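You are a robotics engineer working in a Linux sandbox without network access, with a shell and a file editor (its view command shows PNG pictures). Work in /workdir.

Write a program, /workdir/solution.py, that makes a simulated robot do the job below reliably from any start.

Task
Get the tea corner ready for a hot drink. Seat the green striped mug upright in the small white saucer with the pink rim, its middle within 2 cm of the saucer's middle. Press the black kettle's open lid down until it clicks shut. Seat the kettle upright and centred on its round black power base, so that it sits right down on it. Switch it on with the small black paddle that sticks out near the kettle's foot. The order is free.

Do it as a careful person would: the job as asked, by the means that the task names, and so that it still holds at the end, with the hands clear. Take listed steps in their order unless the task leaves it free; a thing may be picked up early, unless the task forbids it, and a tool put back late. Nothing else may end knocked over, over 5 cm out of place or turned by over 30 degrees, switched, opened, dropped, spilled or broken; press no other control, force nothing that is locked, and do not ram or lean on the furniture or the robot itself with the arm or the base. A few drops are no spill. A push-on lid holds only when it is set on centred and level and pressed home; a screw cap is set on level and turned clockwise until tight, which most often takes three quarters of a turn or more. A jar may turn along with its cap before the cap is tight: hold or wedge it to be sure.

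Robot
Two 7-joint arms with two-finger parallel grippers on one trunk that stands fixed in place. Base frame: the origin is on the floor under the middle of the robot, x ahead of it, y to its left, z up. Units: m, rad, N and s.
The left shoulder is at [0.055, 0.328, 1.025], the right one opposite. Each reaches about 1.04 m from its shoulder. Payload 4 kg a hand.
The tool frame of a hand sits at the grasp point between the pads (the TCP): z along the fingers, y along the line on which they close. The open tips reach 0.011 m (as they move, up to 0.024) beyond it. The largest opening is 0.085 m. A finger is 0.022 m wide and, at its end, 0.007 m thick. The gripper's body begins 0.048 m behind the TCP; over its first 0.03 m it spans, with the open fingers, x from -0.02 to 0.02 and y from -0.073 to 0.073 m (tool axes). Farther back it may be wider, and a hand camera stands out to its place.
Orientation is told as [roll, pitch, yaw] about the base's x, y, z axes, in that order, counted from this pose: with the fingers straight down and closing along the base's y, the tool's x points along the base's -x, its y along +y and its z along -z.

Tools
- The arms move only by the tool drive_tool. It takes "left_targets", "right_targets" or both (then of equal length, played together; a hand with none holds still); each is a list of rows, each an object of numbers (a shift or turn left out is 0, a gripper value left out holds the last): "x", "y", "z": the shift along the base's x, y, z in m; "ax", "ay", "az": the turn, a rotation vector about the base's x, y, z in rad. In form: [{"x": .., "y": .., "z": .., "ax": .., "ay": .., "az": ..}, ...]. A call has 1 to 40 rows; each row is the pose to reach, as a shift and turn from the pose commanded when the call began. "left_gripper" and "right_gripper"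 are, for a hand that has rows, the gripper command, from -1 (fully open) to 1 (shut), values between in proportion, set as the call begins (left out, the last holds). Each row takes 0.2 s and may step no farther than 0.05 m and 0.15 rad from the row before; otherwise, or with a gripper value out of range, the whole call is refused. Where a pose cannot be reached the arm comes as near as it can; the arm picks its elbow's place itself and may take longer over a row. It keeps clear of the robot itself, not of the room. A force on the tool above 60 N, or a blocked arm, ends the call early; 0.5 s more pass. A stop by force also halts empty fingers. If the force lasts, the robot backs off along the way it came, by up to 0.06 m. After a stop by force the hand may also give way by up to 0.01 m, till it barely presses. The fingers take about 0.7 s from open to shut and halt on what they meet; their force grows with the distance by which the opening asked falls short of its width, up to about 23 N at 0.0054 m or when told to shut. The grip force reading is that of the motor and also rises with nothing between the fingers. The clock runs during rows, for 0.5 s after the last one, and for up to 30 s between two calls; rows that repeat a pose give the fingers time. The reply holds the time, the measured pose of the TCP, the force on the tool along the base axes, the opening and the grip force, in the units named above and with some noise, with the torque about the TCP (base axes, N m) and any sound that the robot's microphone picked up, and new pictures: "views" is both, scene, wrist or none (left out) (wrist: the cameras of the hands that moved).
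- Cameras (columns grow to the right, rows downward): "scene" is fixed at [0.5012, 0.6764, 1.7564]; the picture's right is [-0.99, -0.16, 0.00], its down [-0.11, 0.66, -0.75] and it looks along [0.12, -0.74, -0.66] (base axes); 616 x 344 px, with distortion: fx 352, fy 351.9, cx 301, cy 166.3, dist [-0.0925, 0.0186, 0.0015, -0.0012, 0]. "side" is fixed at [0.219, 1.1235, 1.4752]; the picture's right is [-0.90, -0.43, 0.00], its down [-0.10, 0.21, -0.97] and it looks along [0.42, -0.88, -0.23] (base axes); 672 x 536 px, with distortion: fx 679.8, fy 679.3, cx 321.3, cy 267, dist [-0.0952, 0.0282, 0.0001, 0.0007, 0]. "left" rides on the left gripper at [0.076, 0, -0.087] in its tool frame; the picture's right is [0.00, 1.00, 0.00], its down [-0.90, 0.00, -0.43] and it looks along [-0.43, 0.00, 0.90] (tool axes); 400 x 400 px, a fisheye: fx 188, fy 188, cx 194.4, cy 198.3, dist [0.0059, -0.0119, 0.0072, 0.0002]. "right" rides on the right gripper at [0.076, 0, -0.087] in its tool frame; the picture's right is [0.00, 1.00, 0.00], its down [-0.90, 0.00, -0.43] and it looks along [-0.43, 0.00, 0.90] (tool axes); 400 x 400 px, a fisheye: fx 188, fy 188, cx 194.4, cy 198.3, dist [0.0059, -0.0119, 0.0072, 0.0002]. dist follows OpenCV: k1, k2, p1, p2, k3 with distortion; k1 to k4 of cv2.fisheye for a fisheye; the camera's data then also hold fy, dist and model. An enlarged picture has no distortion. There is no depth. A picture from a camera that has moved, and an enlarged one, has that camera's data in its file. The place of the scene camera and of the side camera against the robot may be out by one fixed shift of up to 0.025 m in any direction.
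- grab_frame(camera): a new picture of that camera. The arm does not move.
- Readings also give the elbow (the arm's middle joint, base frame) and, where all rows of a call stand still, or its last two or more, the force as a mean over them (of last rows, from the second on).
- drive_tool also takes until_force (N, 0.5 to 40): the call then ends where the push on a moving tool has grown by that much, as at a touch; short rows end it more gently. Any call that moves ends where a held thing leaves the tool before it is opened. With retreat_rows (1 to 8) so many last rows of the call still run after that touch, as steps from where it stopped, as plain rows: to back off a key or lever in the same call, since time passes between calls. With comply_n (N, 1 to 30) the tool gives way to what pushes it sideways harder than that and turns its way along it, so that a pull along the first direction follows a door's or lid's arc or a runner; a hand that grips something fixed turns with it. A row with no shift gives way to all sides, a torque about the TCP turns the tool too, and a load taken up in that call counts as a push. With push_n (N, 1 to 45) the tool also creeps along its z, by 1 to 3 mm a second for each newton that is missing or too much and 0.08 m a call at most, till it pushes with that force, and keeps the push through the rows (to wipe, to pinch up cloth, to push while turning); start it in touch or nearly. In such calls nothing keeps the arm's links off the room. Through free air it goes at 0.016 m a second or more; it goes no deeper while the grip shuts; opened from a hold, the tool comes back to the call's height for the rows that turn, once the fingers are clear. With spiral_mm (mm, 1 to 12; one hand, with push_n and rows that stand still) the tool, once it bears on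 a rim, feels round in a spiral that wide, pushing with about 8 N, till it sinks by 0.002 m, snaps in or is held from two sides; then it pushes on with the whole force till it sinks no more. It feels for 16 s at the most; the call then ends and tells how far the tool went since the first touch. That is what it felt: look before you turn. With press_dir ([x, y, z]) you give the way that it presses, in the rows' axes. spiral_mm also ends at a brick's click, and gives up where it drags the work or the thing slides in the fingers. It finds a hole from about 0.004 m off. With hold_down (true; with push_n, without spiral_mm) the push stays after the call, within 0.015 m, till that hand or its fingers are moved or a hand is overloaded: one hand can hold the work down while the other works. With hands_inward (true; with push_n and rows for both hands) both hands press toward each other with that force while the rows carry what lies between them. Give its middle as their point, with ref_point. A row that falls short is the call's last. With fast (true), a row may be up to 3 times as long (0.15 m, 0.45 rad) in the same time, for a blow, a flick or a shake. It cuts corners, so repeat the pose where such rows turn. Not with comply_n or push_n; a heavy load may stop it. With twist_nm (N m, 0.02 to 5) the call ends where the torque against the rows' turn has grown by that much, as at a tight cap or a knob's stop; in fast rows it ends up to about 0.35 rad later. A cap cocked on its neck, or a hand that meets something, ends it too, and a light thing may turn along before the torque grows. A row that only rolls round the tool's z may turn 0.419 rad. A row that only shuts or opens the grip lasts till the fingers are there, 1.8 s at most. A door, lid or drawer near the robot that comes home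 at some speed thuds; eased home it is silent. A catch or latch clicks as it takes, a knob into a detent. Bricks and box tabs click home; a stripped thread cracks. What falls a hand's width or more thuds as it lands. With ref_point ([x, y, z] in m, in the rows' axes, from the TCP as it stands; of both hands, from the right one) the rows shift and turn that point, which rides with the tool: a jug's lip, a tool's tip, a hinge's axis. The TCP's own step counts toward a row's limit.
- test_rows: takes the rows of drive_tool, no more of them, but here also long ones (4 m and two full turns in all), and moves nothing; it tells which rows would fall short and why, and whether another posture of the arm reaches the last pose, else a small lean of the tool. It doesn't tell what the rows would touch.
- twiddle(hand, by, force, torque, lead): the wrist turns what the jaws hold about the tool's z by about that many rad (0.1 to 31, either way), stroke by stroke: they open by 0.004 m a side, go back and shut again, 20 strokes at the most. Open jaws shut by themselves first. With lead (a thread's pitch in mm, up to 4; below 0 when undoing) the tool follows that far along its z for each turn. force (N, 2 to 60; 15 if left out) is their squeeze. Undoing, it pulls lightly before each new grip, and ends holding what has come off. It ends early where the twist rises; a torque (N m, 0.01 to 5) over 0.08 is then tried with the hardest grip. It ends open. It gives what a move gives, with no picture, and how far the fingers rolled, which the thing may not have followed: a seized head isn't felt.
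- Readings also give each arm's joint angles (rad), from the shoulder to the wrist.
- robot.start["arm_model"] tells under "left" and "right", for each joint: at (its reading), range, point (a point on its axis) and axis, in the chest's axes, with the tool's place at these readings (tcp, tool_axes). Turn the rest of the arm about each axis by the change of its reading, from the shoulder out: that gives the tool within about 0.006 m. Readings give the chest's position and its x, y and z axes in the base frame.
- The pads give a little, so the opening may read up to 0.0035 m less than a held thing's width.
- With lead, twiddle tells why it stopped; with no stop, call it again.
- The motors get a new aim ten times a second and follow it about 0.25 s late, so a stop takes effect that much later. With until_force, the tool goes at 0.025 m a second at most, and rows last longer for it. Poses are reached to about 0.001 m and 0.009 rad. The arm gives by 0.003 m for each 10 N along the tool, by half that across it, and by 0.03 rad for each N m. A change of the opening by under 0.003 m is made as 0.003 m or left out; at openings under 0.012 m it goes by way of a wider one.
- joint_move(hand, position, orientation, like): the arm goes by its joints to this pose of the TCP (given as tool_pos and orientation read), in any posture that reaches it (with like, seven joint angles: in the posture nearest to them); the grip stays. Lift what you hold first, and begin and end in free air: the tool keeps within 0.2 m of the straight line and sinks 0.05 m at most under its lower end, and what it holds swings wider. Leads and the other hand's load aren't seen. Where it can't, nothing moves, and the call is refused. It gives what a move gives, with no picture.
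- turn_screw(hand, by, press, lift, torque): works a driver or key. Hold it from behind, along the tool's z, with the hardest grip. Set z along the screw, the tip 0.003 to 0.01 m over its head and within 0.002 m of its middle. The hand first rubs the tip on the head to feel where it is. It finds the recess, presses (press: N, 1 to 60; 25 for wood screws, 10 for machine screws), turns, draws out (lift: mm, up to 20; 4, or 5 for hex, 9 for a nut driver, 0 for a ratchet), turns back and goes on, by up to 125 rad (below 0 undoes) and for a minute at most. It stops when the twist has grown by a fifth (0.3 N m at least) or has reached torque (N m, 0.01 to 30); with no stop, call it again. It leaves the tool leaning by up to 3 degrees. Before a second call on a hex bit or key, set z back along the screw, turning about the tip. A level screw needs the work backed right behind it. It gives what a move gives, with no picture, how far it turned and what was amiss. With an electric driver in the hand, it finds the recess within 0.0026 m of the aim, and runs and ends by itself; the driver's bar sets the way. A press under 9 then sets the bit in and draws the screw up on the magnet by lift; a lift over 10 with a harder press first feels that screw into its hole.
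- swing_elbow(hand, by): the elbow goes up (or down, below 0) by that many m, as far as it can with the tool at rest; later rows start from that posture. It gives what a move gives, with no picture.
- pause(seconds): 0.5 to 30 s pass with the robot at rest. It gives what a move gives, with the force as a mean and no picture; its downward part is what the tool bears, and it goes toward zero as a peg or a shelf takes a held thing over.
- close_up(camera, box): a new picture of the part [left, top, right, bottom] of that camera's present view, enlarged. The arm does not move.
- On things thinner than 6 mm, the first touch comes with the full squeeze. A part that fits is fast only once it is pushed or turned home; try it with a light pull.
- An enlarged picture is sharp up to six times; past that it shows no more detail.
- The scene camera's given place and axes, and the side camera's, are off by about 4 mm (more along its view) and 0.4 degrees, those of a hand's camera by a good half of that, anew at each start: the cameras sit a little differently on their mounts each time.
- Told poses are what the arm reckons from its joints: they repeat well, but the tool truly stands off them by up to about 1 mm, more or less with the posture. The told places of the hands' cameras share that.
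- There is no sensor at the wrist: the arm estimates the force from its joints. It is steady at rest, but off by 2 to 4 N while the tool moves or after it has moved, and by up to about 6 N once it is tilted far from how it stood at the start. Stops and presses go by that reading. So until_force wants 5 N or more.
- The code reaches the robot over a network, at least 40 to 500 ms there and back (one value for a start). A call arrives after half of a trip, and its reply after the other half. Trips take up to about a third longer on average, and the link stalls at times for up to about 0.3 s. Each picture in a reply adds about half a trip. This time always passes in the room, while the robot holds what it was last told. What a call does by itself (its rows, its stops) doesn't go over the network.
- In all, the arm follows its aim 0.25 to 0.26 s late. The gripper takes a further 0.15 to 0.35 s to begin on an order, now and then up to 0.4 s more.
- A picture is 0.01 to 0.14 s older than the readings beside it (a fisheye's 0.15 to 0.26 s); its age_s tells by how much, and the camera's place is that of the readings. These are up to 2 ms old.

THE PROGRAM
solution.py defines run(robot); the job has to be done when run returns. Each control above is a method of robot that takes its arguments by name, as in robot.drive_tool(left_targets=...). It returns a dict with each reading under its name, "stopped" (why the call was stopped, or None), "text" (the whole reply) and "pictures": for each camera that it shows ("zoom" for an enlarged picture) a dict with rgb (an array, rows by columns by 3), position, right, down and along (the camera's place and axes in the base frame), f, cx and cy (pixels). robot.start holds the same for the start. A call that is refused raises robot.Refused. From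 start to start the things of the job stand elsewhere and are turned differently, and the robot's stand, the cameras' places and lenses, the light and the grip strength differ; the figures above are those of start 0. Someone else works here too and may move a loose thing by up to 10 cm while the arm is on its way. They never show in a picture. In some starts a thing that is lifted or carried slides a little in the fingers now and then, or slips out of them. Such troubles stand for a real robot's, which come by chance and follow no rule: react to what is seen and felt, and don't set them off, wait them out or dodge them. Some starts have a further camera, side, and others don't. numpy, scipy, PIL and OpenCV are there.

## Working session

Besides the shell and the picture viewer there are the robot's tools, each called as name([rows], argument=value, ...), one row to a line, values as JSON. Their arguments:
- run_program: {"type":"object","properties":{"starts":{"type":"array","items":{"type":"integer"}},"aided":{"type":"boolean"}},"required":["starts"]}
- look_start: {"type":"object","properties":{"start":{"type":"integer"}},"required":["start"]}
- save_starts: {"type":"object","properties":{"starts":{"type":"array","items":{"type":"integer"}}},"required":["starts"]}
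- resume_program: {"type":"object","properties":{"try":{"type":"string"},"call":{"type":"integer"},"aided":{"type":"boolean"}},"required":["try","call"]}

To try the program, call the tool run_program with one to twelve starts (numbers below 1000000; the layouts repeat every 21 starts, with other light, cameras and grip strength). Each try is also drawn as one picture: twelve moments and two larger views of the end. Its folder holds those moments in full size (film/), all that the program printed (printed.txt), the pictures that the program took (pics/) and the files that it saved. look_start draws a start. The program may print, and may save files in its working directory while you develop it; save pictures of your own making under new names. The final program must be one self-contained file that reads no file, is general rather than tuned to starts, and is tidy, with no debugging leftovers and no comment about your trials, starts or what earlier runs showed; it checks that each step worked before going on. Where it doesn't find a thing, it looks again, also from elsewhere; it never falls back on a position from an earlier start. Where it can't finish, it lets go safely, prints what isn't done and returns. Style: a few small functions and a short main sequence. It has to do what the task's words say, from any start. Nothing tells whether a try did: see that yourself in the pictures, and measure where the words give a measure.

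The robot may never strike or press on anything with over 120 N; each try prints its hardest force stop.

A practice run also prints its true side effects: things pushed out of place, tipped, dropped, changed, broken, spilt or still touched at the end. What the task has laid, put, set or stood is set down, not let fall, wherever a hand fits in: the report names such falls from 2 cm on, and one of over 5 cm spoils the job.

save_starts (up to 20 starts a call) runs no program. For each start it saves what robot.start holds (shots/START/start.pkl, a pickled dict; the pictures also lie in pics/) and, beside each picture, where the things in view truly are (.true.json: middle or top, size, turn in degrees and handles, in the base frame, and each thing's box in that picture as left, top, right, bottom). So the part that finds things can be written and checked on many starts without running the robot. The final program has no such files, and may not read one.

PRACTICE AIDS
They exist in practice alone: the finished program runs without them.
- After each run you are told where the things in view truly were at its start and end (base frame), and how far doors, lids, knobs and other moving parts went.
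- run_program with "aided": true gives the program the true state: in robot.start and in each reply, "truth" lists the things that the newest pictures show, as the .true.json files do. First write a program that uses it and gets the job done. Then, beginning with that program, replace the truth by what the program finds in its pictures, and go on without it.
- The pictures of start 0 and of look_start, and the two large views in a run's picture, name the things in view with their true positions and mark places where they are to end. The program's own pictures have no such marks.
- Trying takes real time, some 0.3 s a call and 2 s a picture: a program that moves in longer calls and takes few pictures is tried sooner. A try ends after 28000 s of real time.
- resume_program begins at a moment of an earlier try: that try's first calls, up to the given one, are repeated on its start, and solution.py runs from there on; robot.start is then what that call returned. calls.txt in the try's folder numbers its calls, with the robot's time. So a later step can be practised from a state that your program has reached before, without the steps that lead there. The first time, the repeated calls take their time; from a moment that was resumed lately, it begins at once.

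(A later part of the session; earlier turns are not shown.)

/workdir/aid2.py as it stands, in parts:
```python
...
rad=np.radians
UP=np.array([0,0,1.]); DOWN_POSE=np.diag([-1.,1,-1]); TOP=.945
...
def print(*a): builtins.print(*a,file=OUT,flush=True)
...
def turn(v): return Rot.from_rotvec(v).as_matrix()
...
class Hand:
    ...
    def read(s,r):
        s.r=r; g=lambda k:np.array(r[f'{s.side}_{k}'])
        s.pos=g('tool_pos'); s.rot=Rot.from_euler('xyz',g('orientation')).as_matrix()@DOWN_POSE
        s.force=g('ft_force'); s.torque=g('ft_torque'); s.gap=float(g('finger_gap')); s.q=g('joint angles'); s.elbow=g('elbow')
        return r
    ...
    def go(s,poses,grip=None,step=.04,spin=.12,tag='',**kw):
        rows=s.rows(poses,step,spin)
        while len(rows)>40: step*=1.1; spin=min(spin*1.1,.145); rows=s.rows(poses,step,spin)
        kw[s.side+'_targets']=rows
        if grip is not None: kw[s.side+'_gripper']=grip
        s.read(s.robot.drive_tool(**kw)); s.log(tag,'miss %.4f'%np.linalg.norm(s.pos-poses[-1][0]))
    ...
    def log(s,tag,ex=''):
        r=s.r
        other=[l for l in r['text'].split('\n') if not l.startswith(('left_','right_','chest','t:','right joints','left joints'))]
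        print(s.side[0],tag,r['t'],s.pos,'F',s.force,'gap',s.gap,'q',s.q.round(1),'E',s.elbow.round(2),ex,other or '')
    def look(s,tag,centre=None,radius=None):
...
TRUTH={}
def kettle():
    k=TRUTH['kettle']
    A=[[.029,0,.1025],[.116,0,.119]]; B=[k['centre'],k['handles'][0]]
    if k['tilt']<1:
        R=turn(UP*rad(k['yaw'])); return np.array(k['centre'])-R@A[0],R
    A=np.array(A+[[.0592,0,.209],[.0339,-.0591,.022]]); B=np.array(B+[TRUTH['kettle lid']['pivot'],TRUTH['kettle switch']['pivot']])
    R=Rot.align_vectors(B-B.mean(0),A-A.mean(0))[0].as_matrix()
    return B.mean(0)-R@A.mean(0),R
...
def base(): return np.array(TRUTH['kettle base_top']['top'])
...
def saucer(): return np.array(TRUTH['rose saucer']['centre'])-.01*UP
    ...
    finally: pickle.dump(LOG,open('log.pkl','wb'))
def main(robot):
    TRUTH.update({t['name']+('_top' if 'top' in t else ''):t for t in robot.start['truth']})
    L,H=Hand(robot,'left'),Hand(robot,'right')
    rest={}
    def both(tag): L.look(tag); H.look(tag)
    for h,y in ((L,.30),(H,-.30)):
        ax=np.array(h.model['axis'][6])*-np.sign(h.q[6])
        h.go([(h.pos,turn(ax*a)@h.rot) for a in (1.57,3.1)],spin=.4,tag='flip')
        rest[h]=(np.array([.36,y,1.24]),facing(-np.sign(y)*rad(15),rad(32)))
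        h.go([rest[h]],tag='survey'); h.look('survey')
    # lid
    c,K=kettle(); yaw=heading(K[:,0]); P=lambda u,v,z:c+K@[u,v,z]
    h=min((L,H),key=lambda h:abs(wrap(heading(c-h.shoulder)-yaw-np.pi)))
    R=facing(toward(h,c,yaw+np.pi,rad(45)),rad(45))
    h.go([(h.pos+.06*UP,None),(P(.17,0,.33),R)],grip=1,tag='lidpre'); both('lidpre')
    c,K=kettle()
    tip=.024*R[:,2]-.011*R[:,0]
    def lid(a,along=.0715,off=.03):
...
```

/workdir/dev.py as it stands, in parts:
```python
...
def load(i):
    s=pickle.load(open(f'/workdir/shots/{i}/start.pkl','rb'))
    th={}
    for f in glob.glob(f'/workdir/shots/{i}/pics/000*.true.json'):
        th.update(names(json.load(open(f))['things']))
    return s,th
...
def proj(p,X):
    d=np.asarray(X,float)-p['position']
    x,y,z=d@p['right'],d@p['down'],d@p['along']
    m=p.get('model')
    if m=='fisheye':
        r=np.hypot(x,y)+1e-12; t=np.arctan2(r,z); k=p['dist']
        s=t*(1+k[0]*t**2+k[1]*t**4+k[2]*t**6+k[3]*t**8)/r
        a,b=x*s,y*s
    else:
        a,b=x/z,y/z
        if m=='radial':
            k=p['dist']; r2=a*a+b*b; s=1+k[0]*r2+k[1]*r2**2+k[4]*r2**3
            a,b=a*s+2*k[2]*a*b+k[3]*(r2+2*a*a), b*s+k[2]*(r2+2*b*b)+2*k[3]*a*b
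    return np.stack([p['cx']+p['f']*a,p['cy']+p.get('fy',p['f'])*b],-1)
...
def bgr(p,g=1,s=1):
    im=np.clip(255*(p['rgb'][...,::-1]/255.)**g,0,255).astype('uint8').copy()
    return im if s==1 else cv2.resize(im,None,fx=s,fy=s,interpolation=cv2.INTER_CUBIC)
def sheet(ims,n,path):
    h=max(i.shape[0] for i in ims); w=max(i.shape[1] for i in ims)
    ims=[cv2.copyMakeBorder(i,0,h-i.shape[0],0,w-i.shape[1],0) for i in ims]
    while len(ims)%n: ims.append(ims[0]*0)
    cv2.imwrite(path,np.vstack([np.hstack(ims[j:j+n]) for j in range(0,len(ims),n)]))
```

View /workdir/v/a.png

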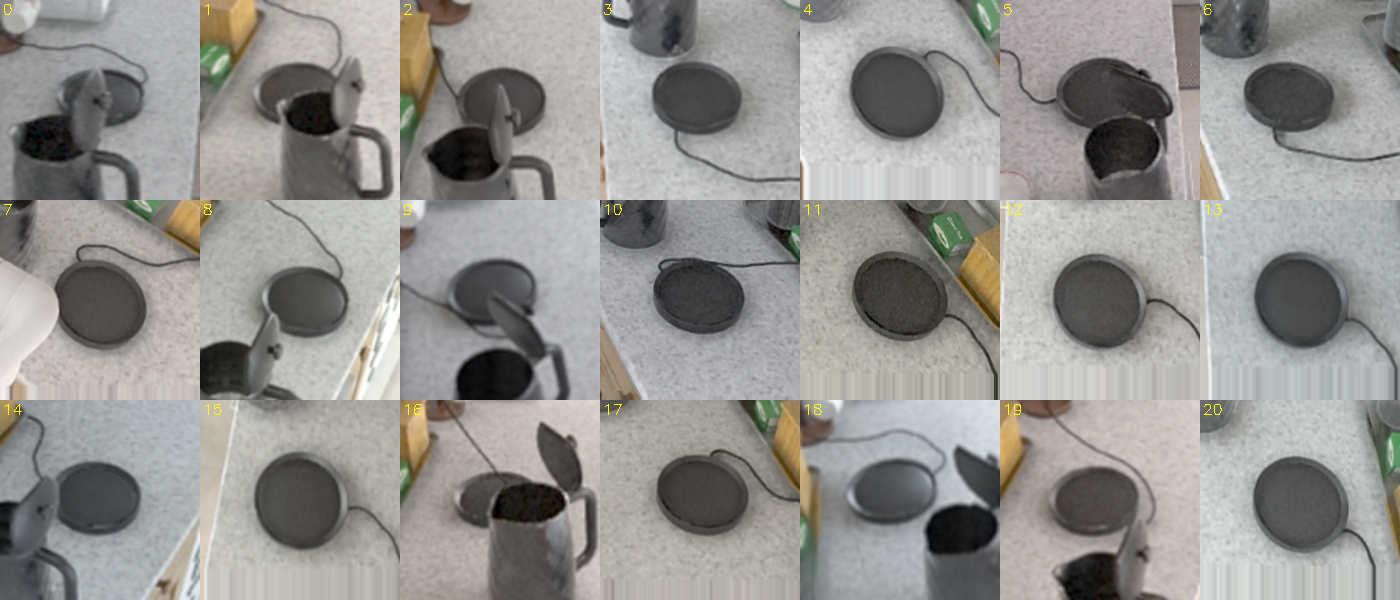

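```bash
cd /workdir && python3 - <<'E'
s=open('aid2.py').read()
head=s[:s.index('def main(robot):')]
main='''def main(robot):
    L,H=Hand(robot,'left'),Hand(robot,'right')
    H.look('a'); L.look('a')
    TRUTH.update({t['name']+('_top' if 'top' in t else ''):t for t in robot.grab_frame(camera='scene')['truth']})
    c,K=kettle(); foot=base()+.025*UP; goal=rad(160)
    D=turn(UP*goal)@K.T; w=Rot.from_matrix(D).as_rotvec(); p0,R0=H.pos,H.rot
    for t in np.arange(1,29)/28:
        P=c+(foot-c)*t+turn(w*t)@(p0-c); R=turn(w*t)@R0
        H.go([(P,R)],step=.05,spin=.14,tag='c')
'''
open('solution.py','w').write(head+main)
E
```

```text
(no output)
```

resume_program(try="runs/008_start17", call=29, aided=true)

```text
start 17: the program ran to its end; ended at 95 s after 31 calls; force stops 0; side effects: kettle is still touched; picture: runs/009_start17/film.png
truly, at the start (base frame, m): green mug middle [0.759, 0.39, 0.993], turned 180.0 degrees; rose saucer middle [0.815, -0.026, 0.955], turned 0.0 degrees; kettle lid middle [0.628, -0.004, 1.209], turned to 81.9 degrees (shut 0.0, open 82.0); kettle middle [0.627, -0.026, 1.047], turned 87.0 degrees; kettle base top [0.731, -0.381, 0.962], turned -64.0 degrees; kettle switch middle [0.721, -0.007, 0.967], turned to -0.0 degrees (shut 0.0, open 14.0); kettle base middle [0.731, -0.381, 0.956], turned 6.0 degrees
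truly, at the end (base frame, m): green mug middle [0.759, 0.39, 0.993], turned 180.0 degrees; rose saucer middle [0.815, -0.026, 0.955], turned 0.0 degrees; kettle lid middle [0.725, -0.382, 1.197], turned to -0.0 degrees (shut 0.0, open 82.0); kettle middle [0.703, -0.372, 1.091], turned 159.0 degrees; kettle base top [0.731, -0.381, 0.962], turned -64.0 degrees; kettle switch middle [0.714, -0.276, 1.01], turned to 0.0 degrees (shut 0.0, open 14.0); kettle base middle [0.731, -0.381, 0.956], turned 6.0 degrees; tea box lid middle [0.983, -0.36, 1.063], turned to -0.0 degrees (shut 0.0, open 92.0); egg cup drawer middle [0.689, -0.323, 0.756], slid to 0.0 (shut 0.0, open 0.35); rose cup middle [0.891, -0.594, 1.148], turned 89.0 degrees; box of green tea middle [0.955, -0.235, 0.971], turned -100.0 degrees; rose cup middle [0.891, -0.595, 1.038], turned 90.0 degrees; kettle cord middle [0.961, -0.477, 1.015]; wooden tea box middle [0.985, -0.36, 1.003], turned 180.0 degrees; steel tray middle [0.985, -0.245, 0.955], turned 180.0 degrees; lid middle [0.98, -0.125, 1.118], turned 145.0 degrees
truly, parts that move: kettle lid turns from 0 (shut) to 82 (open) degrees: 81.9 at the start, -0 to 81.9 on the way, -0 at the end; kettle switch turns from 0 (shut) to 14 (open) degrees: -0 at the start, -0 to -0 on the way, 0 at the end; pull-out table slides from 0 (shut) to 340 (open) mm: 0 at the start, 0 to 0 on the way, 0 at the end; odds drawer slides from 0 (shut) to 350 (open) mm: 0 at the start, 0 to 0 on the way, 0 at the end; egg cup drawer slides from 0 (shut) to 350 (open) mm: 0 at the start, 0 to 0 on the way, 0 at the end; tea box lid turns from 0 (shut) to 92 (open) degrees: -0 at the start, -0 to -0 on the way, -0 at the end
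```

```bash
cd /workdir && cut -c1-135 runs/009_start17/log.txt | sed -e 's/F \[[^]]*\]//'
```

```text
r c 59.6 [0.6316 0.0531 1.1093]  gap 0.038 q [ 0.8  0.6 -0.2  1.7  1.8  1.1 -1.7] E [ 0.22 -0.16  1.37] miss 0.001
r c 60.6 [0.6296 0.0405 1.1095]  gap 0.038 q [ 0.8  0.6 -0.2  1.8  1.9  1.  -1.8] E [ 0.22 -0.18  1.38] miss 0.000
r c 61.7 [0.6273 0.0283 1.1093]  gap 0.038 q [ 0.8  0.5 -0.2  1.8  2.   1.  -1.8] E [ 0.21 -0.19  1.39] miss 0.000
r c 62.9 [0.6271 0.0161 1.1096]  gap 0.038 q [ 0.7  0.5 -0.2  1.9  2.1  0.9 -1.9] E [ 0.21 -0.21  1.4 ] miss 0.000
r c 64.1 [0.6245 0.0032 1.1098]  gap 0.038 q [ 0.7  0.4 -0.2  2.   2.2  0.9 -1.9] E [ 0.21 -0.22  1.4 ] miss 0.000
r c 65.4 [ 0.6231 -0.0085  1.1103]  gap 0.038 q [ 0.6  0.4 -0.2  2.   2.3  0.8 -2. ] E [ 0.2  -0.24  1.41] miss 0.
r c 66.6 [ 0.6218 -0.022   1.1098]  gap 0.038 q [ 0.5  0.4 -0.2  2.1  2.4  0.8 -2.1] E [ 0.2  -0.26  1.42] miss 0.
r c 67.8 [ 0.6198 -0.0347  1.1108]  gap 0.038 q [ 0.4  0.4 -0.2  2.1  2.6  0.8 -2.2] E [ 0.19 -0.27  1.42] miss 0.
r c 69.5 [ 0.6201 -0.0491  1.1103]  gap 0.038 q [ 0.3  0.3 -0.3  2.1  2.8  0.7 -2.3] E [ 0.19 -0.29  1.42] miss 0.
r c 70.8 [ 0.6183 -0.0627  1.1104]  gap 0.038 q [ 0.2  0.3 -0.3  2.2  2.9  0.7 -2.4] E [ 0.19 -0.3   1.42] miss 0.
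r c 72.4 [ 0.6158 -0.0761  1.112 ]  gap 0.038 q [-0.1  0.3 -0.6  2.2  3.1  0.7 -2.4] E [ 0.2  -0.34  1.42] miss 0.
r c 73.8 [ 0.6154 -0.0902  1.1116]  gap 0.038 q [-0.4  0.4 -1.   2.2  3.   0.7 -2.2] E [ 0.22 -0.41  1.41] miss 0.
r c 75.1 [ 0.6143 -0.1053  1.1114]  gap 0.038 q [-0.6  0.6 -1.2  2.2  3.   0.6 -2. ] E [ 0.23 -0.48  1.38] miss 0.
r c 76.4 [ 0.6145 -0.1193  1.1117]  gap 0.038 q [-0.8  0.7 -1.3  2.2  3.   0.6 -1.8] E [ 0.24 -0.52  1.35] miss 0.
r c 77.6 [ 0.6136 -0.1341  1.1124]  gap 0.038 q [-0.9  0.8 -1.4  2.2  3.   0.5 -1.7] E [ 0.24 -0.56  1.33] miss 0.
r c 79.0 [ 0.6123 -0.1491  1.1111]  gap 0.038 q [-0.9  0.9 -1.5  2.1  3.   0.4 -1.6] E [ 0.24 -0.6   1.3 ] miss 0.
r c 80.5 [ 0.6129 -0.1654  1.1122]  gap 0.038 q [-1.   0.9 -1.5  2.1  3.   0.3 -1.5] E [ 0.23 -0.62  1.28] miss 0.
r c 82.5 [ 0.613  -0.1785  1.1098]  gap 0.038 q [-1.1  1.  -1.6  2.1  3.   0.1 -1.5] E [ 0.22 -0.64  1.26] miss 0.
r c 83.5 [ 0.6113 -0.1952  1.112 ]  gap 0.0376 q [-1.1  1.  -1.6  2.   3.   0.  -1.4] E [ 0.21 -0.65  1.25] miss 0
r c 85.3 [ 0.6145 -0.2126  1.1138]  gap 0.0376 q [-1.1  1.1 -1.6  2.   3.  -0.1 -1.4] E [ 0.2  -0.66  1.23] miss 0
r c 86.6 [ 0.6128 -0.2269  1.113 ]  gap 0.0376 q [-1.2  1.1 -1.6  1.9  3.  -0.2 -1.3] E [ 0.2  -0.67  1.23] miss 0
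r c 87.8 [ 0.6137 -0.2432  1.1127]  gap 0.0376 q [-1.2  1.1 -1.5  1.8  2.9 -0.4 -1.2] E [ 0.19 -0.68  1.23] miss 0
r c 88.9 [ 0.6161 -0.2593  1.1134]  gap 0.0376 q [-1.2  1.1 -1.5  1.8  2.8 -0.5 -1.1] E [ 0.19 -0.67  1.23] miss 0
r c 90.0 [ 0.6156 -0.2763  1.1126]  gap 0.0376 q [-1.2  1.1 -1.4  1.7  2.8 -0.6 -1.1] E [ 0.19 -0.67  1.23] miss 0
r c 91.8 [ 0.6173 -0.2936  1.1133]  gap 0.0376 q [-1.2  1.1 -1.4  1.6  2.7 -0.8 -1. ] E [ 0.19 -0.67  1.24] miss 0
r c 92.8 [ 0.6202 -0.3087  1.1137]  gap 0.0376 q [-1.1  1.  -1.3  1.5  2.7 -0.9 -1. ] E [ 0.2  -0.66  1.24] miss 0
r c 93.8 [ 0.6205 -0.3263  1.113 ]  gap 0.0376 q [-1.1  1.  -1.2  1.4  2.7 -1.  -0.9] E [ 0.21 -0.66  1.24] miss 0
r c 95.0 [ 0.623  -0.3419  1.1137]  gap 0.0376 q [-1.1  1.  -1.2  1.3  2.7 -1.2 -0.9] E [ 0.22 -0.65  1.24] miss 0
```

```bash
cd /workdir && cat > p_head.py <<'E'
"""Get the tea corner ready: shut the kettle, seat it, switch it on, and put the mug in its saucer."""
from collections import namedtuple

import cv2
import numpy as np
from scipy.optimize import least_squares
from scipy.spatial.transform import Rotation

rad = np.radians
UP = np.array([0.0, 0.0, 1.0])
COUNTER = 0.945
RANDOM = np.random.default_rng(0)

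Pose = namedtuple("Pose", "pos rot")


class Trouble(Exception):
    """A step could not be carried out."""


# ---------------------------------------------------------------- geometry

def level(angle):
    return np.stack([np.cos(angle), np.sin(angle), np.zeros_like(angle)], -1)


def heading(vector):
    return np.arctan2(vector[..., 1], vector[..., 0])


def wrap(angle):
    return (angle + np.pi) % (2 * np.pi) - np.pi


def turn(vector):
    return Rotation.from_rotvec(vector).as_matrix()


def turn_between(start, end):
    return Rotation.from_matrix(end @ start.T).as_rotvec()


def facing(azimuth, tilt):
    """Tool axes with the fingers pointing along azimuth, tilted down, and the camera on top."""
    z = level(azimuth) * np.cos(tilt) - UP * np.sin(tilt)
    x = level(azimuth) * np.sin(tilt) + UP * np.cos(tilt)
    return np.c_[x, np.cross(z, x), z]


def place(pose, point):
    return pose.pos + pose.rot @ point


def yaw(pose):
    return heading(pose.rot[:, 0])


def lean(pose):
    return np.arccos(min(pose.rot[2, 2], 1.0))


def apart(a, b):
    return np.linalg.norm((a.pos - b.pos)[:2])

E
cat > p_vision.py <<'E'

# ---------------------------------------------------------------- shapes of the things
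# Each thing's frame has its origin under the middle of its foot, and x toward its handle.
# An edge is a row of: point, tangent, outward hint, radius, and how deep the thing is behind it.

def edges(corners, radius=None, spacing=0.012):
    """The two sides of a rod along the corners or, without a radius, the border of a plate."""
    corners = np.asarray(corners, float)
    run = np.r_[0, np.cumsum(np.linalg.norm(np.diff(corners, axis=0), axis=1))]
    marks = np.linspace(0, run[-1], round(run[-1] / spacing) + 1)
    path = np.array([np.interp(marks, run, axis) for axis in corners.T]).T
    points, tangents = (path[1:] + path[:-1]) / 2, np.diff(path, axis=0)
    ones = np.ones((len(points), 1))
    if radius is None:
        return np.c_[points, tangents, points - points.mean(0), 0 * ones, ones]
    return np.vstack([np.c_[points, way * tangents, 0 * points, radius * ones, radius * ones] for way in (1, -1)])


def ring(radius, height):
    return radius * level(np.linspace(0, 2 * np.pi, 49)) + height * UP


def cone_edges(eyes, r0, z0, r1, z1, count=14):
    """The outline of an upright, cut-off cone, as seen from each of the eyes."""
    slope = (r1 - r0) / (z1 - z0)
    front, eye_height = heading(eyes)[:, None], eyes[:, 2:]
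    half = np.arccos(np.clip((r0 + slope * (eye_height - z0)) / np.hypot(eyes[:, :1], eyes[:, 1:2]), -1, 1))
    arc = np.linspace(-0.95, 0.95, count)
    rise = np.linspace(0.04, 0.96, int((z1 - z0) / 0.01))
    top = np.where(eye_height > z1, front + np.pi + arc * (np.pi - half), front + arc * half)
    out = level(np.hstack([front + arc * half, top, front - half + 0 * rise, front + half + 0 * rise]))
    share = np.r_[0 * arc, 0 * arc + 1, rise, rise][:, None]
    points = out * (r0 + share * (r1 - r0)) + UP * (z0 + share * (z1 - z0))
    tangents = np.where(share % 1 == 0, np.cross(UP, out), UP + slope * out)
    ones = np.ones_like(points[..., :1])
    return np.concatenate([points, tangents, points - UP * (z0 + z1) / 2, 0 * ones, ones], -1)


def on_lid(points, opening):
    """Points of the shut lid, swung open about its hinge."""
    return HINGE + (np.asarray(points) - HINGE) @ turn([0, opening, 0]).T


Shape = namedtuple("Shape", "name cue cone edges least")

HINGE = np.array([0.059, 0, 0.209])
LID_OPEN = rad(82)
KNOB = np.array([-0.012, 0, 0.239])
GRIP = np.array([0.119, 0, 0.125])
PADDLE = turn(UP * rad(-60))
SEAT_HEIGHT = 0.016

HANDLE = edges([[0.070, 0, 0.190], [0.095, 0, 0.190], [0.108, 0, 0.185], [0.116, 0, 0.172], [0.118, 0, 0.150],
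                [0.121, 0, 0.072], [0.119, 0, 0.058], [0.110, 0, 0.048], [0.082, 0, 0.041]], 0.0105)
SWITCH = edges(np.array([[0.095, -0.013, 0.024], [0.119, -0.013, 0.024], [0.119, 0.013, 0.024],
                         [0.095, 0.013, 0.024]]) @ PADDLE.T, spacing=0.006)
BODY = (0.074, 0.0, 0.056, 0.208)

OPEN_KETTLE = Shape("kettle", "dark", BODY,
                    np.r_[HANDLE, SWITCH, edges(on_lid(ring(0.056, 0.211), LID_OPEN))], 0.3)
KETTLE = Shape("kettle", "dark", BODY, np.r_[HANDLE, SWITCH], 0.3)
BASE = Shape("power base", "dark", (0.086, 0.0, 0.086, 0.023), np.zeros((0, 11)), 0.3)
MUG = Shape("mug", "green", (0.036, 0.010, 0.038, 0.095),
            np.r_[edges(ring(0.0365, 0.094), 0.0015),
                  edges([[0.045, 0, 0.082], [0.066, 0, 0.083], [0.075, 0, 0.068], [0.068, 0, 0.042],
                         [0.045, 0, 0.024]], 0.004)], 0.3)
SAUCER = Shape("saucer", "pink", None, edges(ring(0.049, 0.019), 0.001), 0.3)


# ---------------------------------------------------------------- seeing

class View:
    """A picture of a hand's camera, with that hand's own fingers left out."""

    def __init__(self, picture, gap):
        self.picture, self.eye = picture, picture["position"]
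        self.axes = np.c_[picture["right"], picture["down"], picture["along"]]
        rgb = picture["rgb"].astype(np.float32)
        usable = self.clear_of_fingers(gap)
        grey = rgb.mean(2)
        usual = np.median(grey[usable])
        green = (rgb[..., 1] - rgb[..., 0]) / (grey + 0.3 * usual)
        cues = {"dark": -np.minimum(grey / usual, 1) / 0.3, "green": green / 0.15, "pink": -green / 0.04}
        self.cues = {name: np.where(usable, cue, np.nan).astype(np.float32) for name, cue in cues.items()}

    def clear_of_fingers(self, gap):
        rows, columns = np.indices(self.picture["rgb"].shape[:2])
        right, down = columns - self.picture["cx"], rows - self.picture["cy"]
        angle = np.hypot(right, down) / self.picture["f"]
        right, down = np.sinc(angle / np.pi) / self.picture["f"] * np.array([right, down])
        sink, ahead = 0.903 * down + 0.43 * np.cos(angle), 0.903 * np.cos(angle) - 0.43 * down
        clear = angle < 1.06
        for below_camera in (0.063, 0.076, 0.089):
            way = below_camera / np.maximum(sink, 1e-6)
            behind_tips, aside = 0.114 - 0.15 * gap - way * ahead, np.abs(way * right) - gap / 2
            finger = (behind_tips > 0) & (aside > -0.003 - np.maximum(behind_tips - 0.035, 0) * 0.5)
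            clear &= ~(finger & (aside < 0.014 + 0.9 * behind_tips) | (behind_tips > 0.06))
        return clear

    def pixels(self, rays):
        x, y, z = np.moveaxis(rays, -1, 0)
        aside = np.hypot(x, y) + 1e-9
        angle = np.arctan2(aside, z)
        scale = angle * np.polyval([*self.picture["dist"][::-1], 1], angle ** 2) / aside
        return ((self.picture["cx"] + self.picture["f"] * x * scale).astype(np.float32),
                (self.picture["cy"] + self.picture["fy"] * y * scale).astype(np.float32))

    def contrasts(self, shape, pos, rot, width):
        """For each pose and edge: how much more of the shape's cue lies inside than width pixels outside."""
        eyes = np.einsum("ni,nij->nj", self.eye - pos, rot)
        rows = np.broadcast_to(shape.edges, (len(pos), *shape.edges.shape))
        if shape.cone:
            rows = np.concatenate([cone_edges(eyes, *shape.cone), rows], 1)
        rays, radius, depth = rows[..., :3] - eyes[:, None], rows[..., 9:10], rows[..., 10:]
        normals = np.cross(rows[..., 3:6], rays)
        normals /= np.linalg.norm(normals, axis=-1, keepdims=True) + 1e-12
        normals[(normals * rows[..., 6:9]).sum(-1) < 0] *= -1
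        reach = width * np.linalg.norm(rays, axis=-1, keepdims=True) / self.picture["f"]
        cue = cv2.GaussianBlur(self.cues[shape.cue], (3, 3), width / 2)
        inside, outside = (cv2.remap(cue, *self.pixels((rays + shift * normals) @ rot.swapaxes(1, 2) @ self.axes),
                                     cv2.INTER_LINEAR, borderValue=np.nan)
                           for shift in (radius - np.minimum(reach, depth), radius + reach))
        return np.tanh(inside - outside)


def fit(shape, views, guess, spread, pivot=np.zeros(3), count=1500, rounds=14):
    """The pose whose outline best fits the views, within spread (3 shifts, 3 turns about pivot) of the guess."""
    def poses(changes):
        rot = turn(changes[:, 3:]) @ guess.rot
        return place(guess, pivot) + changes[:, :3] - rot @ pivot, rot

    spread = np.array(spread, float)
    changes = spread * RANDOM.uniform(-1, 1, (count, 6))
    for step in 0.75 ** np.arange(rounds):
        score = sum(np.nansum(view.contrasts(shape, *poses(changes), max(1.2, 4 * step)), 1) for view in views)
        best = changes[np.argsort(-score)[:15]]
        jitter = step * np.minimum(spread / 2, [0.012] * 3 + [0.06, 0.06, 0.15]) * RANDOM.normal(size=(180, 6))
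        changes = np.r_[best, np.clip(np.repeat(best, 12, 0) + jitter, -spread, spread)]
    return Pose(*(part[0] for part in poses(best)))


def match(shape, views, pose):
    """How well the outline shows at this pose, from 0 to 1, in the best of the views."""
    seen = [view.contrasts(shape, pose.pos[None], pose.rot[None], 2.0)[0] for view in views]
    return max(np.nansum(c) / max(np.isfinite(c).sum(), 0.6 * len(c)) for c in seen)


def locate(shape, views, near, reach):
    """The best upright pose within reach (x and y) of a place."""
    rough = fit(shape, views, Pose(near, np.eye(3)), [*reach, 0, 0, 0, np.pi], count=6000, rounds=6)
    return fit(shape, views, rough, [0.02, 0.02, 0, 0, 0, np.pi], count=2500)

E
cat > ev.py <<'E'
import pickle,glob,sys,time,numpy as np,cv2
from dev import proj,bgr,sheet,draw
exec(open('/workdir/p_head.py').read()+open('/workdir/p_vision.py').read())
def t_kettle(T):
    k=T['kettle']
    A=[[.029,0,.1025],[.116,0,.119]]; B=[k['centre'],k['handles'][0]]
    if k['tilt']<1:
        R=turn(UP*rad(k['yaw'])); return Pose(np.array(k['centre'])-R@A[0]+.0005*UP,R)
    A=np.array(A+[[.0592,0,.209],[.0339,-.0591,.022]]); B=np.array(B+[T['kettle lid']['pivot'],T['kettle switch']['pivot']])
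    R=Rotation.align_vectors(B-B.mean(0),A-A.mean(0))[0].as_matrix()
    return Pose(B.mean(0)-R@A.mean(0),R)
def t_base(T): return Pose(np.r_[T['kettle base_top']['top'][:2],COUNTER],np.eye(3))
def t_mug(T):
    m=T['green mug']; a=rad(m['yaw']); return Pose(np.array(m['centre'])-.0205*level(a)-.048*UP,turn(UP*a))
def t_saucer(T): return Pose(np.r_[T['rose saucer']['centre'][:2],COUNTER],np.eye(3))
def groups(pat,tags):
    for f in sorted(glob.glob(f'/workdir/runs/{pat}/log.pkl')):
        L=pickle.load(open(f,'rb'))
        for t in tags:
            es=[e for e in L if e['tag']==t]
            if es: yield f.split('/')[-2],t,es
def mkview(e): return View(e['pics'][0],e['gap'])
def overlay(v,shape,pose,size=None,scale=2,im=None,col=(0,255,255),g=.7):
    p=v.picture
    if im is None:
        im=bgr(p,g,scale); m=cv2.resize(np.isnan(v.cues['dark']).astype('uint8'),None,fx=scale,fy=scale,interpolation=0)>0
        im[m]=im[m]*.7+np.array([70,0,0])
    eyes=((v.eye-pose.pos)@pose.rot)[None]; rows=shape.edges
    if shape.cone: rows=np.r_[cone_edges(eyes,*shape.cone)[0],rows]
    n=np.cross(rows[:,3:6],rows[:,:3]-eyes); n/=np.linalg.norm(n,axis=1,keepdims=True)
    X=(rows[:,:3]+rows[:,9:10]*n)@pose.rot.T+pose.pos
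    uv=proj(p,X)*scale+(scale-1)/2
    for u in uv: cv2.circle(im,tuple(np.clip(u*16,-1e6,1e6).astype(int).tolist()),12,col,-1,cv2.LINE_AA,4)
    if size is None: return im
    c=(uv.min(0)+uv.max(0))/2; h=int(np.clip((uv.max(0)-uv.min(0)).max()*1.25,60,400*scale))
    return cv2.resize(cv2.getRectSubPix(im,(h,h),tuple(map(float,np.clip(c,0,400*scale-1)))),(size,size),interpolation=cv2.INTER_AREA)
E
cat > t5.py <<'E'
from ev import *
ims=[]
for r,t,es in groups('008_start[12]0',['survey','lidpre','wpre','hover','spre']):
    for e in es:
        if (t,e['side']) in (('wpre','left'),('hover','right'),('spre','left')): continue
        ims.append(overlay(mkview(e),OPEN_KETTLE if t in('survey','lidpre') else KETTLE,t_kettle(es[-1]['truth']),390,4))
for r,t,es in groups('008_start[12]0',['survey2','mpre','mnear']):
    e=es[0]; ims.append(overlay(mkview(e),MUG,t_mug(es[-1]['truth']),390,6 if t=='survey2' else 4))
    if t!='mpre': e=es[t=='mnear']; ims.append(overlay(mkview(e),SAUCER,t_saucer(es[-1]['truth']),390,8))
sheet(ims,4,'v/a.png')
E
python3 t5.py
```

```text
(no output)
```

View /workdir/v/a.png

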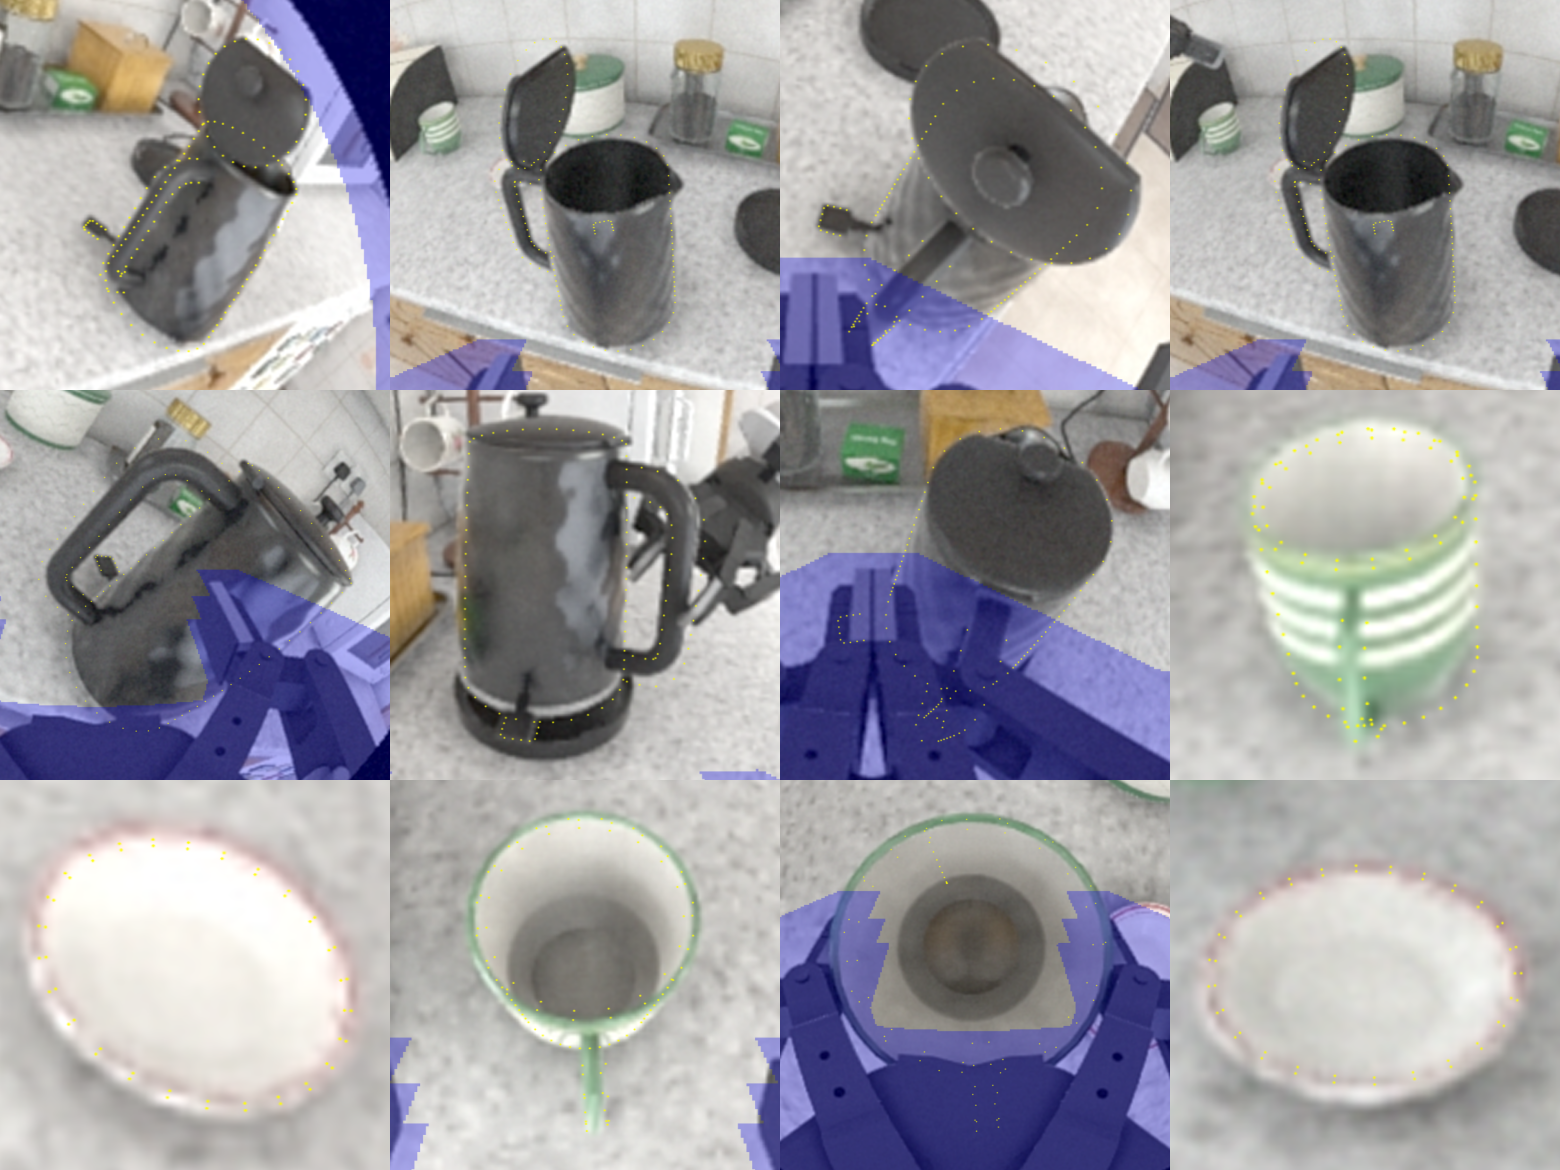

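```bash
cd /workdir && cat > t6.py <<'E'
from ev import *
from scipy.optimize import minimize
def data(tags,truth,sides=None):
    out=[]
    for r,t,es in groups('00[678]_start*',tags):
        if 'start16' in r and t not in('survey','lidpre'): continue
        for e in es:
            if sides and sides.get(t,e['side'])!=e['side']: continue
            out.append((mkview(e),truth(es[-1]['truth'])))
    return out
def cal(name,make,x0,D,w=1.5):
    f=lambda x:-np.mean([np.nansum(v.contrasts(make(x/1000),p.pos[None],p.rot[None],w)) for v,p in D])
    x0=np.array(x0,float); r=minimize(f,x0,method='Nelder-Mead',options=dict(initial_simplex=np.r_[[x0],x0+2*np.eye(len(x0))],xatol=.1,fatol=.01,maxfev=250))
    print(name,len(D),r.x.round(1),round(f(x0),1),round(r.fun,1),flush=True)
Z=np.zeros((0,11))
D=data(['survey','lidpre'],t_kettle)
cal('open body',lambda x:Shape('','dark',(x[0],x[1],x[2],x[3]),Z,0),[74,0,56,208],D[::2]+D[1::4])
def lid(x):
    a=np.linspace(0,2*np.pi,61); P=np.c_[np.maximum(x[3]+x[0]*np.cos(a),x[1]),x[0]*np.sin(a),0*a+x[2]]
    return Shape('','dark',None,edges(on_lid(P,LID_OPEN),spacing=np.sum(np.linalg.norm(np.diff(P,axis=0),axis=1))/28),0)
cal('lid',lid,[57,-42,211,0],D)
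D=data(['wpre','hover','seated','lidpost','spre'],t_kettle)
cal('shut body',lambda x:Shape('','dark',(x[0],0,x[1],x[2]),Z,0),[74,56,211],D[::2]+D[1::4])
def sw(x):
    P=np.array([[x[0]-.024,-x[1],x[2]],[x[0],-x[1],x[2]],[x[0],x[1],x[2]],[x[0]-.024,x[1],x[2]]])@turn(UP*rad(-x[3]*1000)).T
    return Shape('','dark',None,edges(P,spacing=(.048+2*x[1])/12),0)
cal('switch',sw,[119,13,24,60],data(['lidpre','spre','wpre'],t_kettle))
D=data(['survey','lidpre','lidpost'],t_base,dict(survey='right',lidpre='right',lidpost='right'))
cal('base',lambda x:Shape('','dark',(x[0],0,x[1],x[2]),Z,0),[86,86,23],D)
D=data(['survey2','mpre'],t_mug,dict(survey2='left',mpre='left'))
cal('mug cone',lambda x:Shape('','green',(x[0],x[1],x[2],x[1]+.085),Z,0),[34,10,38],D)
cal('mug rim',lambda x:Shape('','green',None,edges(ring(x[0],x[1]),.0015,spacing=x[0]*6.28/20),0),[36.5,94],D)
D=data(['survey2','mnear'],t_saucer)
cal('saucer',lambda x:Shape('','pink',None,edges(ring(x[0],x[1]),.001,spacing=x[0]*6.28/26),0),[49,19],D)
E
python3 t6.py
```

```text
open body 34 [ 69.7   5.6  54.6 205.6] -27.1 -32.3
lid 45 [ 58.4 -40.8 207.9  -0.4] -8.2 -9.2
shut body 60 [ 69.   53.5 210.6] -19.2 -22.8
switch 51 [121.3  12.9  21.3  60.3] -5.8 -6.3
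base 37 [84.5 81.2 30. ] -22.5 -24.2
mug cone 22 [32.3 11.4 41. ] -6.5 -12.6
mug rim 22 [39.6 93.4] -1.1 -7.6
saucer 38 [49.3 22.4] -13.5 -15.8
```

```bash
cd /workdir && python3 - <<'E'
s=open('p_vision.py').read()
a=s.index('SWITCH = edges'); b=s.index('# ---------------------------------------------------------------- seeing')
s=s[:a]+'''SWITCH = edges(np.array([[0.097, -0.013, 0.022], [0.121, -0.013, 0.022], [0.121, 0.013, 0.022],
                         [0.097, 0.013, 0.022]]) @ PADDLE.T, spacing=0.006)
LID = edges(on_lid(np.maximum(ring(0.058, 0.209), [-0.041, -1, 0]), LID_OPEN))

OPEN_KETTLE = Shape("kettle", "dark", (0.070, 0.003, 0.055, 0.206), np.r_[HANDLE, SWITCH, LID], 0.3)
KETTLE = Shape("kettle", "dark", (0.070, 0.002, 0.054, 0.210), np.r_[HANDLE, SWITCH], 0.3)
BASE = Shape("power base", "dark", (0.084, 0.0, 0.083, 0.026), np.zeros((0, 11)), 0.3)
MUG = Shape("mug", "green", (0.032, 0.011, 0.041, 0.096),
            np.r_[edges(ring(0.039, 0.094), 0.0015),
                  edges([[0.045, 0, 0.082], [0.066, 0, 0.083], [0.075, 0, 0.068], [0.068, 0, 0.042],
                         [0.045, 0, 0.024]], 0.003, 0.008)], 0.3)
SAUCER = Shape("saucer", "pink", None, edges(ring(0.0495, 0.021), 0.001), 0.3)


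'''+s[b:]
open('p_vision.py','w').write(s)
E
cat > t7.py <<'E'
from ev import *
def rep(name,shape,truth,tags,sides=None,glob_=None,pat='00[678]_start*',z=COUNTER):
    rows=[];t0=time.time()
    for r,t,es in groups(pat,tags):
        if r=='007_start16' and t not in('survey','lidpre','survey2','mpre','mnear'): continue
        vs=[mkview(e) for e in es if not sides or e['side'] in sides]; T=truth(es[-1]['truth'])
        if not vs: continue
        if glob_: near,reach=np.r_[glob_[0],z],glob_[1]
        else: near,reach=np.r_[T.pos[:2]+RANDOM.uniform(-.08,.08,2),z],(.12,.12)
        p=locate(shape,vs,near,reach)
        rows.append((r[2:].replace('start',''),apart(p,T)*1000,np.degrees(wrap(yaw(p)-yaw(T))) if shape.name in('kettle','mug') else 0,match(shape,vs,p),match(shape,vs,T)))
    print(name,tags,sides,'%.1fs'%((time.time()-t0)/len(rows)),' '.join('%s:%.0f/%.0f/%.2f'%r[:4] for r in rows),flush=True)
if __name__=='__main__':
  if sys.argv[1]=='k':
    rep('kettle',OPEN_KETTLE,t_kettle,['survey'],None,((.7,0),(.25,.4)))
    rep('kettle',OPEN_KETTLE,t_kettle,['lidpre'])
    rep('kettle',KETTLE,t_kettle,['wpre'])
    rep('kettle',KETTLE,t_kettle,['wpre'],['right'])
    rep('kettle',KETTLE,t_kettle,['seated'],z=.961)
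    rep('kettle',KETTLE,t_kettle,['spre'],z=.961)
  else:
    rep('base',BASE,t_base,['survey'],None,((.7,-.3),(.25,.35)))
    rep('mug',MUG,t_mug,['survey2'],None,((.7,.25),(.25,.4)))
    rep('mug',MUG,t_mug,['mpre'])
    rep('saucer',SAUCER,t_saucer,['survey2'],None,((.7,.15),(.25,.4)))
    rep('saucer',SAUCER,t_saucer,['mnear'])
E
export OMP_NUM_THREADS=1; (python3 t7.py k > /tmp/k.txt 2>&1 &  python3 t7.py o > /tmp/o.txt 2>&1; wait); cat /tmp/k.txt /tmp/o.txt
```

```text
kettle ['survey'] None 0.9s 6_0:3/0/0.64 7_13:3/1/0.73 7_15:2/0/0.61 7_16:3/-2/0.54 7_2:6/0/0.66 7_5:5/1/0.58 7_9:3/-0/0.66 8_1:5/2/0.61 8_16:4/-1/0.59 8_17:2/1/0.62 8_18:2/-0/0.59 8_20:3/-1/0.70 8_7:4/2/0.72
kettle ['lidpre'] None 0.7s 6_0:2/0/0.53 7_13:3/0/0.44 7_15:84/93/0.24 7_16:8/-0/0.52 7_2:4/1/0.54 7_5:4/-1/0.49 7_9:4/-1/0.55 8_1:4/2/0.62 8_16:5/0/0.60 8_17:2/-0/0.61 8_18:2/1/0.61 8_20:4/-1/0.70 8_7:5/3/0.71
kettle ['wpre'] None 0.6s 6_0:5/1/0.64 7_13:3/2/0.70 7_15:6/3/0.63 7_2:3/2/0.65 7_5:14/-5/0.67 7_9:19/-8/0.64 8_1:5/2/0.64 8_16:6/-1/0.75 8_17:9/5/0.61 8_18:5/-2/0.83 8_20:5/2/0.64 8_7:5/3/0.74
kettle ['wpre'] ['right'] 0.4s 6_0:7/3/0.64 7_13:4/2/0.70 7_15:6/3/0.63 7_2:3/2/0.65 7_5:14/-5/0.67 7_9:19/-8/0.64 8_1:4/3/0.58 8_16:13/-6/0.57 8_17:61/-9/0.36 8_18:13/-6/0.61 8_20:5/2/0.64 8_7:8/3/0.74
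kettle ['seated'] None 0.5s 6_0:5/-1/0.56 7_13:7/-1/0.58 7_15:4/-1/0.59 7_2:4/-1/0.55 7_5:9/3/0.64 7_9:6/3/0.67 8_1:6/2/0.54 8_16:11/6/0.51 8_17:3/-0/0.62 8_18:4/1/0.66 8_20:3/1/0.65 8_7:3/0/0.66
kettle ['spre'] None 0.5s 6_0:3/1/0.46 7_13:6/2/0.59 7_15:7/2/0.61 7_2:4/2/0.46 7_5:6/0/0.57 7_9:5/2/0.51 8_1:4/-2/0.41 8_16:17/-1/0.56 8_17:77/170/0.36 8_18:3/1/0.69 8_20:1/0/0.52 8_7:3/1/0.46
base ['survey'] None 0.3s 6_0:5/0/0.95 7_13:2/0/0.95 7_15:5/0/0.95 7_16:10/0/0.92 7_2:3/0/0.89 7_5:5/0/0.95 7_9:4/0/0.94 8_1:4/0/0.87 8_16:5/0/0.89 8_17:3/0/0.90 8_18:2/0/0.88 8_20:2/0/0.95 8_7:2/0/0.94
mug ['survey2'] None 0.7s 6_0:4/1/0.27 7_13:1/1/0.35 7_15:2/6/0.42 7_16:3/5/0.27 7_2:4/1/0.29 7_5:3/-2/0.25 7_9:2/2/0.33 8_1:585/143/0.30 8_16:3/4/0.31 8_17:4/5/0.35 8_18:5/5/0.37 8_20:6/1/0.31 8_7:6/23/0.39
mug ['mpre'] None 0.5s 6_0:2/0/0.52 7_13:1/-0/0.61 7_15:2/1/0.51 7_16:1/0/0.54 7_2:3/89/0.42 7_5:3/0/0.54 7_9:2/91/0.43 8_1:4/19/0.43 8_16:0/0/0.57 8_17:2/-0/0.58 8_18:2/45/0.44 8_20:1/-177/0.44 8_7:5/97/0.38
saucer ['survey2'] None 0.2s 6_0:3/0/0.54 7_13:4/0/0.62 7_15:5/0/0.61 7_16:3/0/0.54 7_2:2/0/0.51 7_5:11/0/0.58 7_9:3/0/0.69 8_1:3/0/0.80 8_16:2/0/0.73 8_17:6/0/0.69 8_18:5/0/0.80 8_20:3/0/0.79 8_7:5/0/0.94
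saucer ['mnear'] None 0.2s 6_0:6/0/0.51 7_13:2/0/0.82 7_15:3/0/0.83 7_16:2/0/0.72 7_2:3/0/0.77 7_5:4/0/0.80 7_9:2/0/0.84 8_1:3/0/0.89 8_16:2/0/0.72 8_17:3/0/0.81 8_18:1/0/0.85 8_20:3/0/0.77 8_7:3/0/0.84
```

```bash
cd /workdir && cat > show.py <<'E'
from ev import *
def show(cases,path='v/a.png',n=4,size=390):
    ims=[]
    for run,tag,shape,truth,z in cases:
        for r,t,es in groups(run,[tag]):
            vs=[mkview(e) for e in es]; T=truth(es[-1]['truth'])
            p=locate(shape,vs,np.r_[T.pos[:2],z],(.12,.12)) if shape.name!='mug' or tag!='survey2' else locate(shape,vs,np.r_[.7,.25,z],(.25,.4))
            for v in vs:
                im=overlay(v,shape,T,None,3,col=(0,255,0)); im=overlay(v,shape,p,size,3,im,(0,0,255))
                cv2.putText(im,'%s %s T%.2f p%.2f %.0f'%(r,t,match(shape,[v],T),match(shape,[v],p),1000*apart(p,T)),(2,14),0,.45,(255,0,0),1); ims.append(im)
    sheet(ims,n,path)
if __name__=='__main__':
    show([('007_start9','wpre',KETTLE,t_kettle,COUNTER),('007_start5','wpre',KETTLE,t_kettle,COUNTER),('008_start17','wpre',KETTLE,t_kettle,COUNTER),('008_start17','spre',KETTLE,t_kettle,.961),
      ('008_start1','survey2',MUG,t_mug,COUNTER),('007_start2','mpre',MUG,t_mug,COUNTER),('008_start20','mpre',MUG,t_mug,COUNTER),('007_start15','lidpre',OPEN_KETTLE,t_kettle,COUNTER)])
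E
python3 show.py
```

```text
(no output)
```

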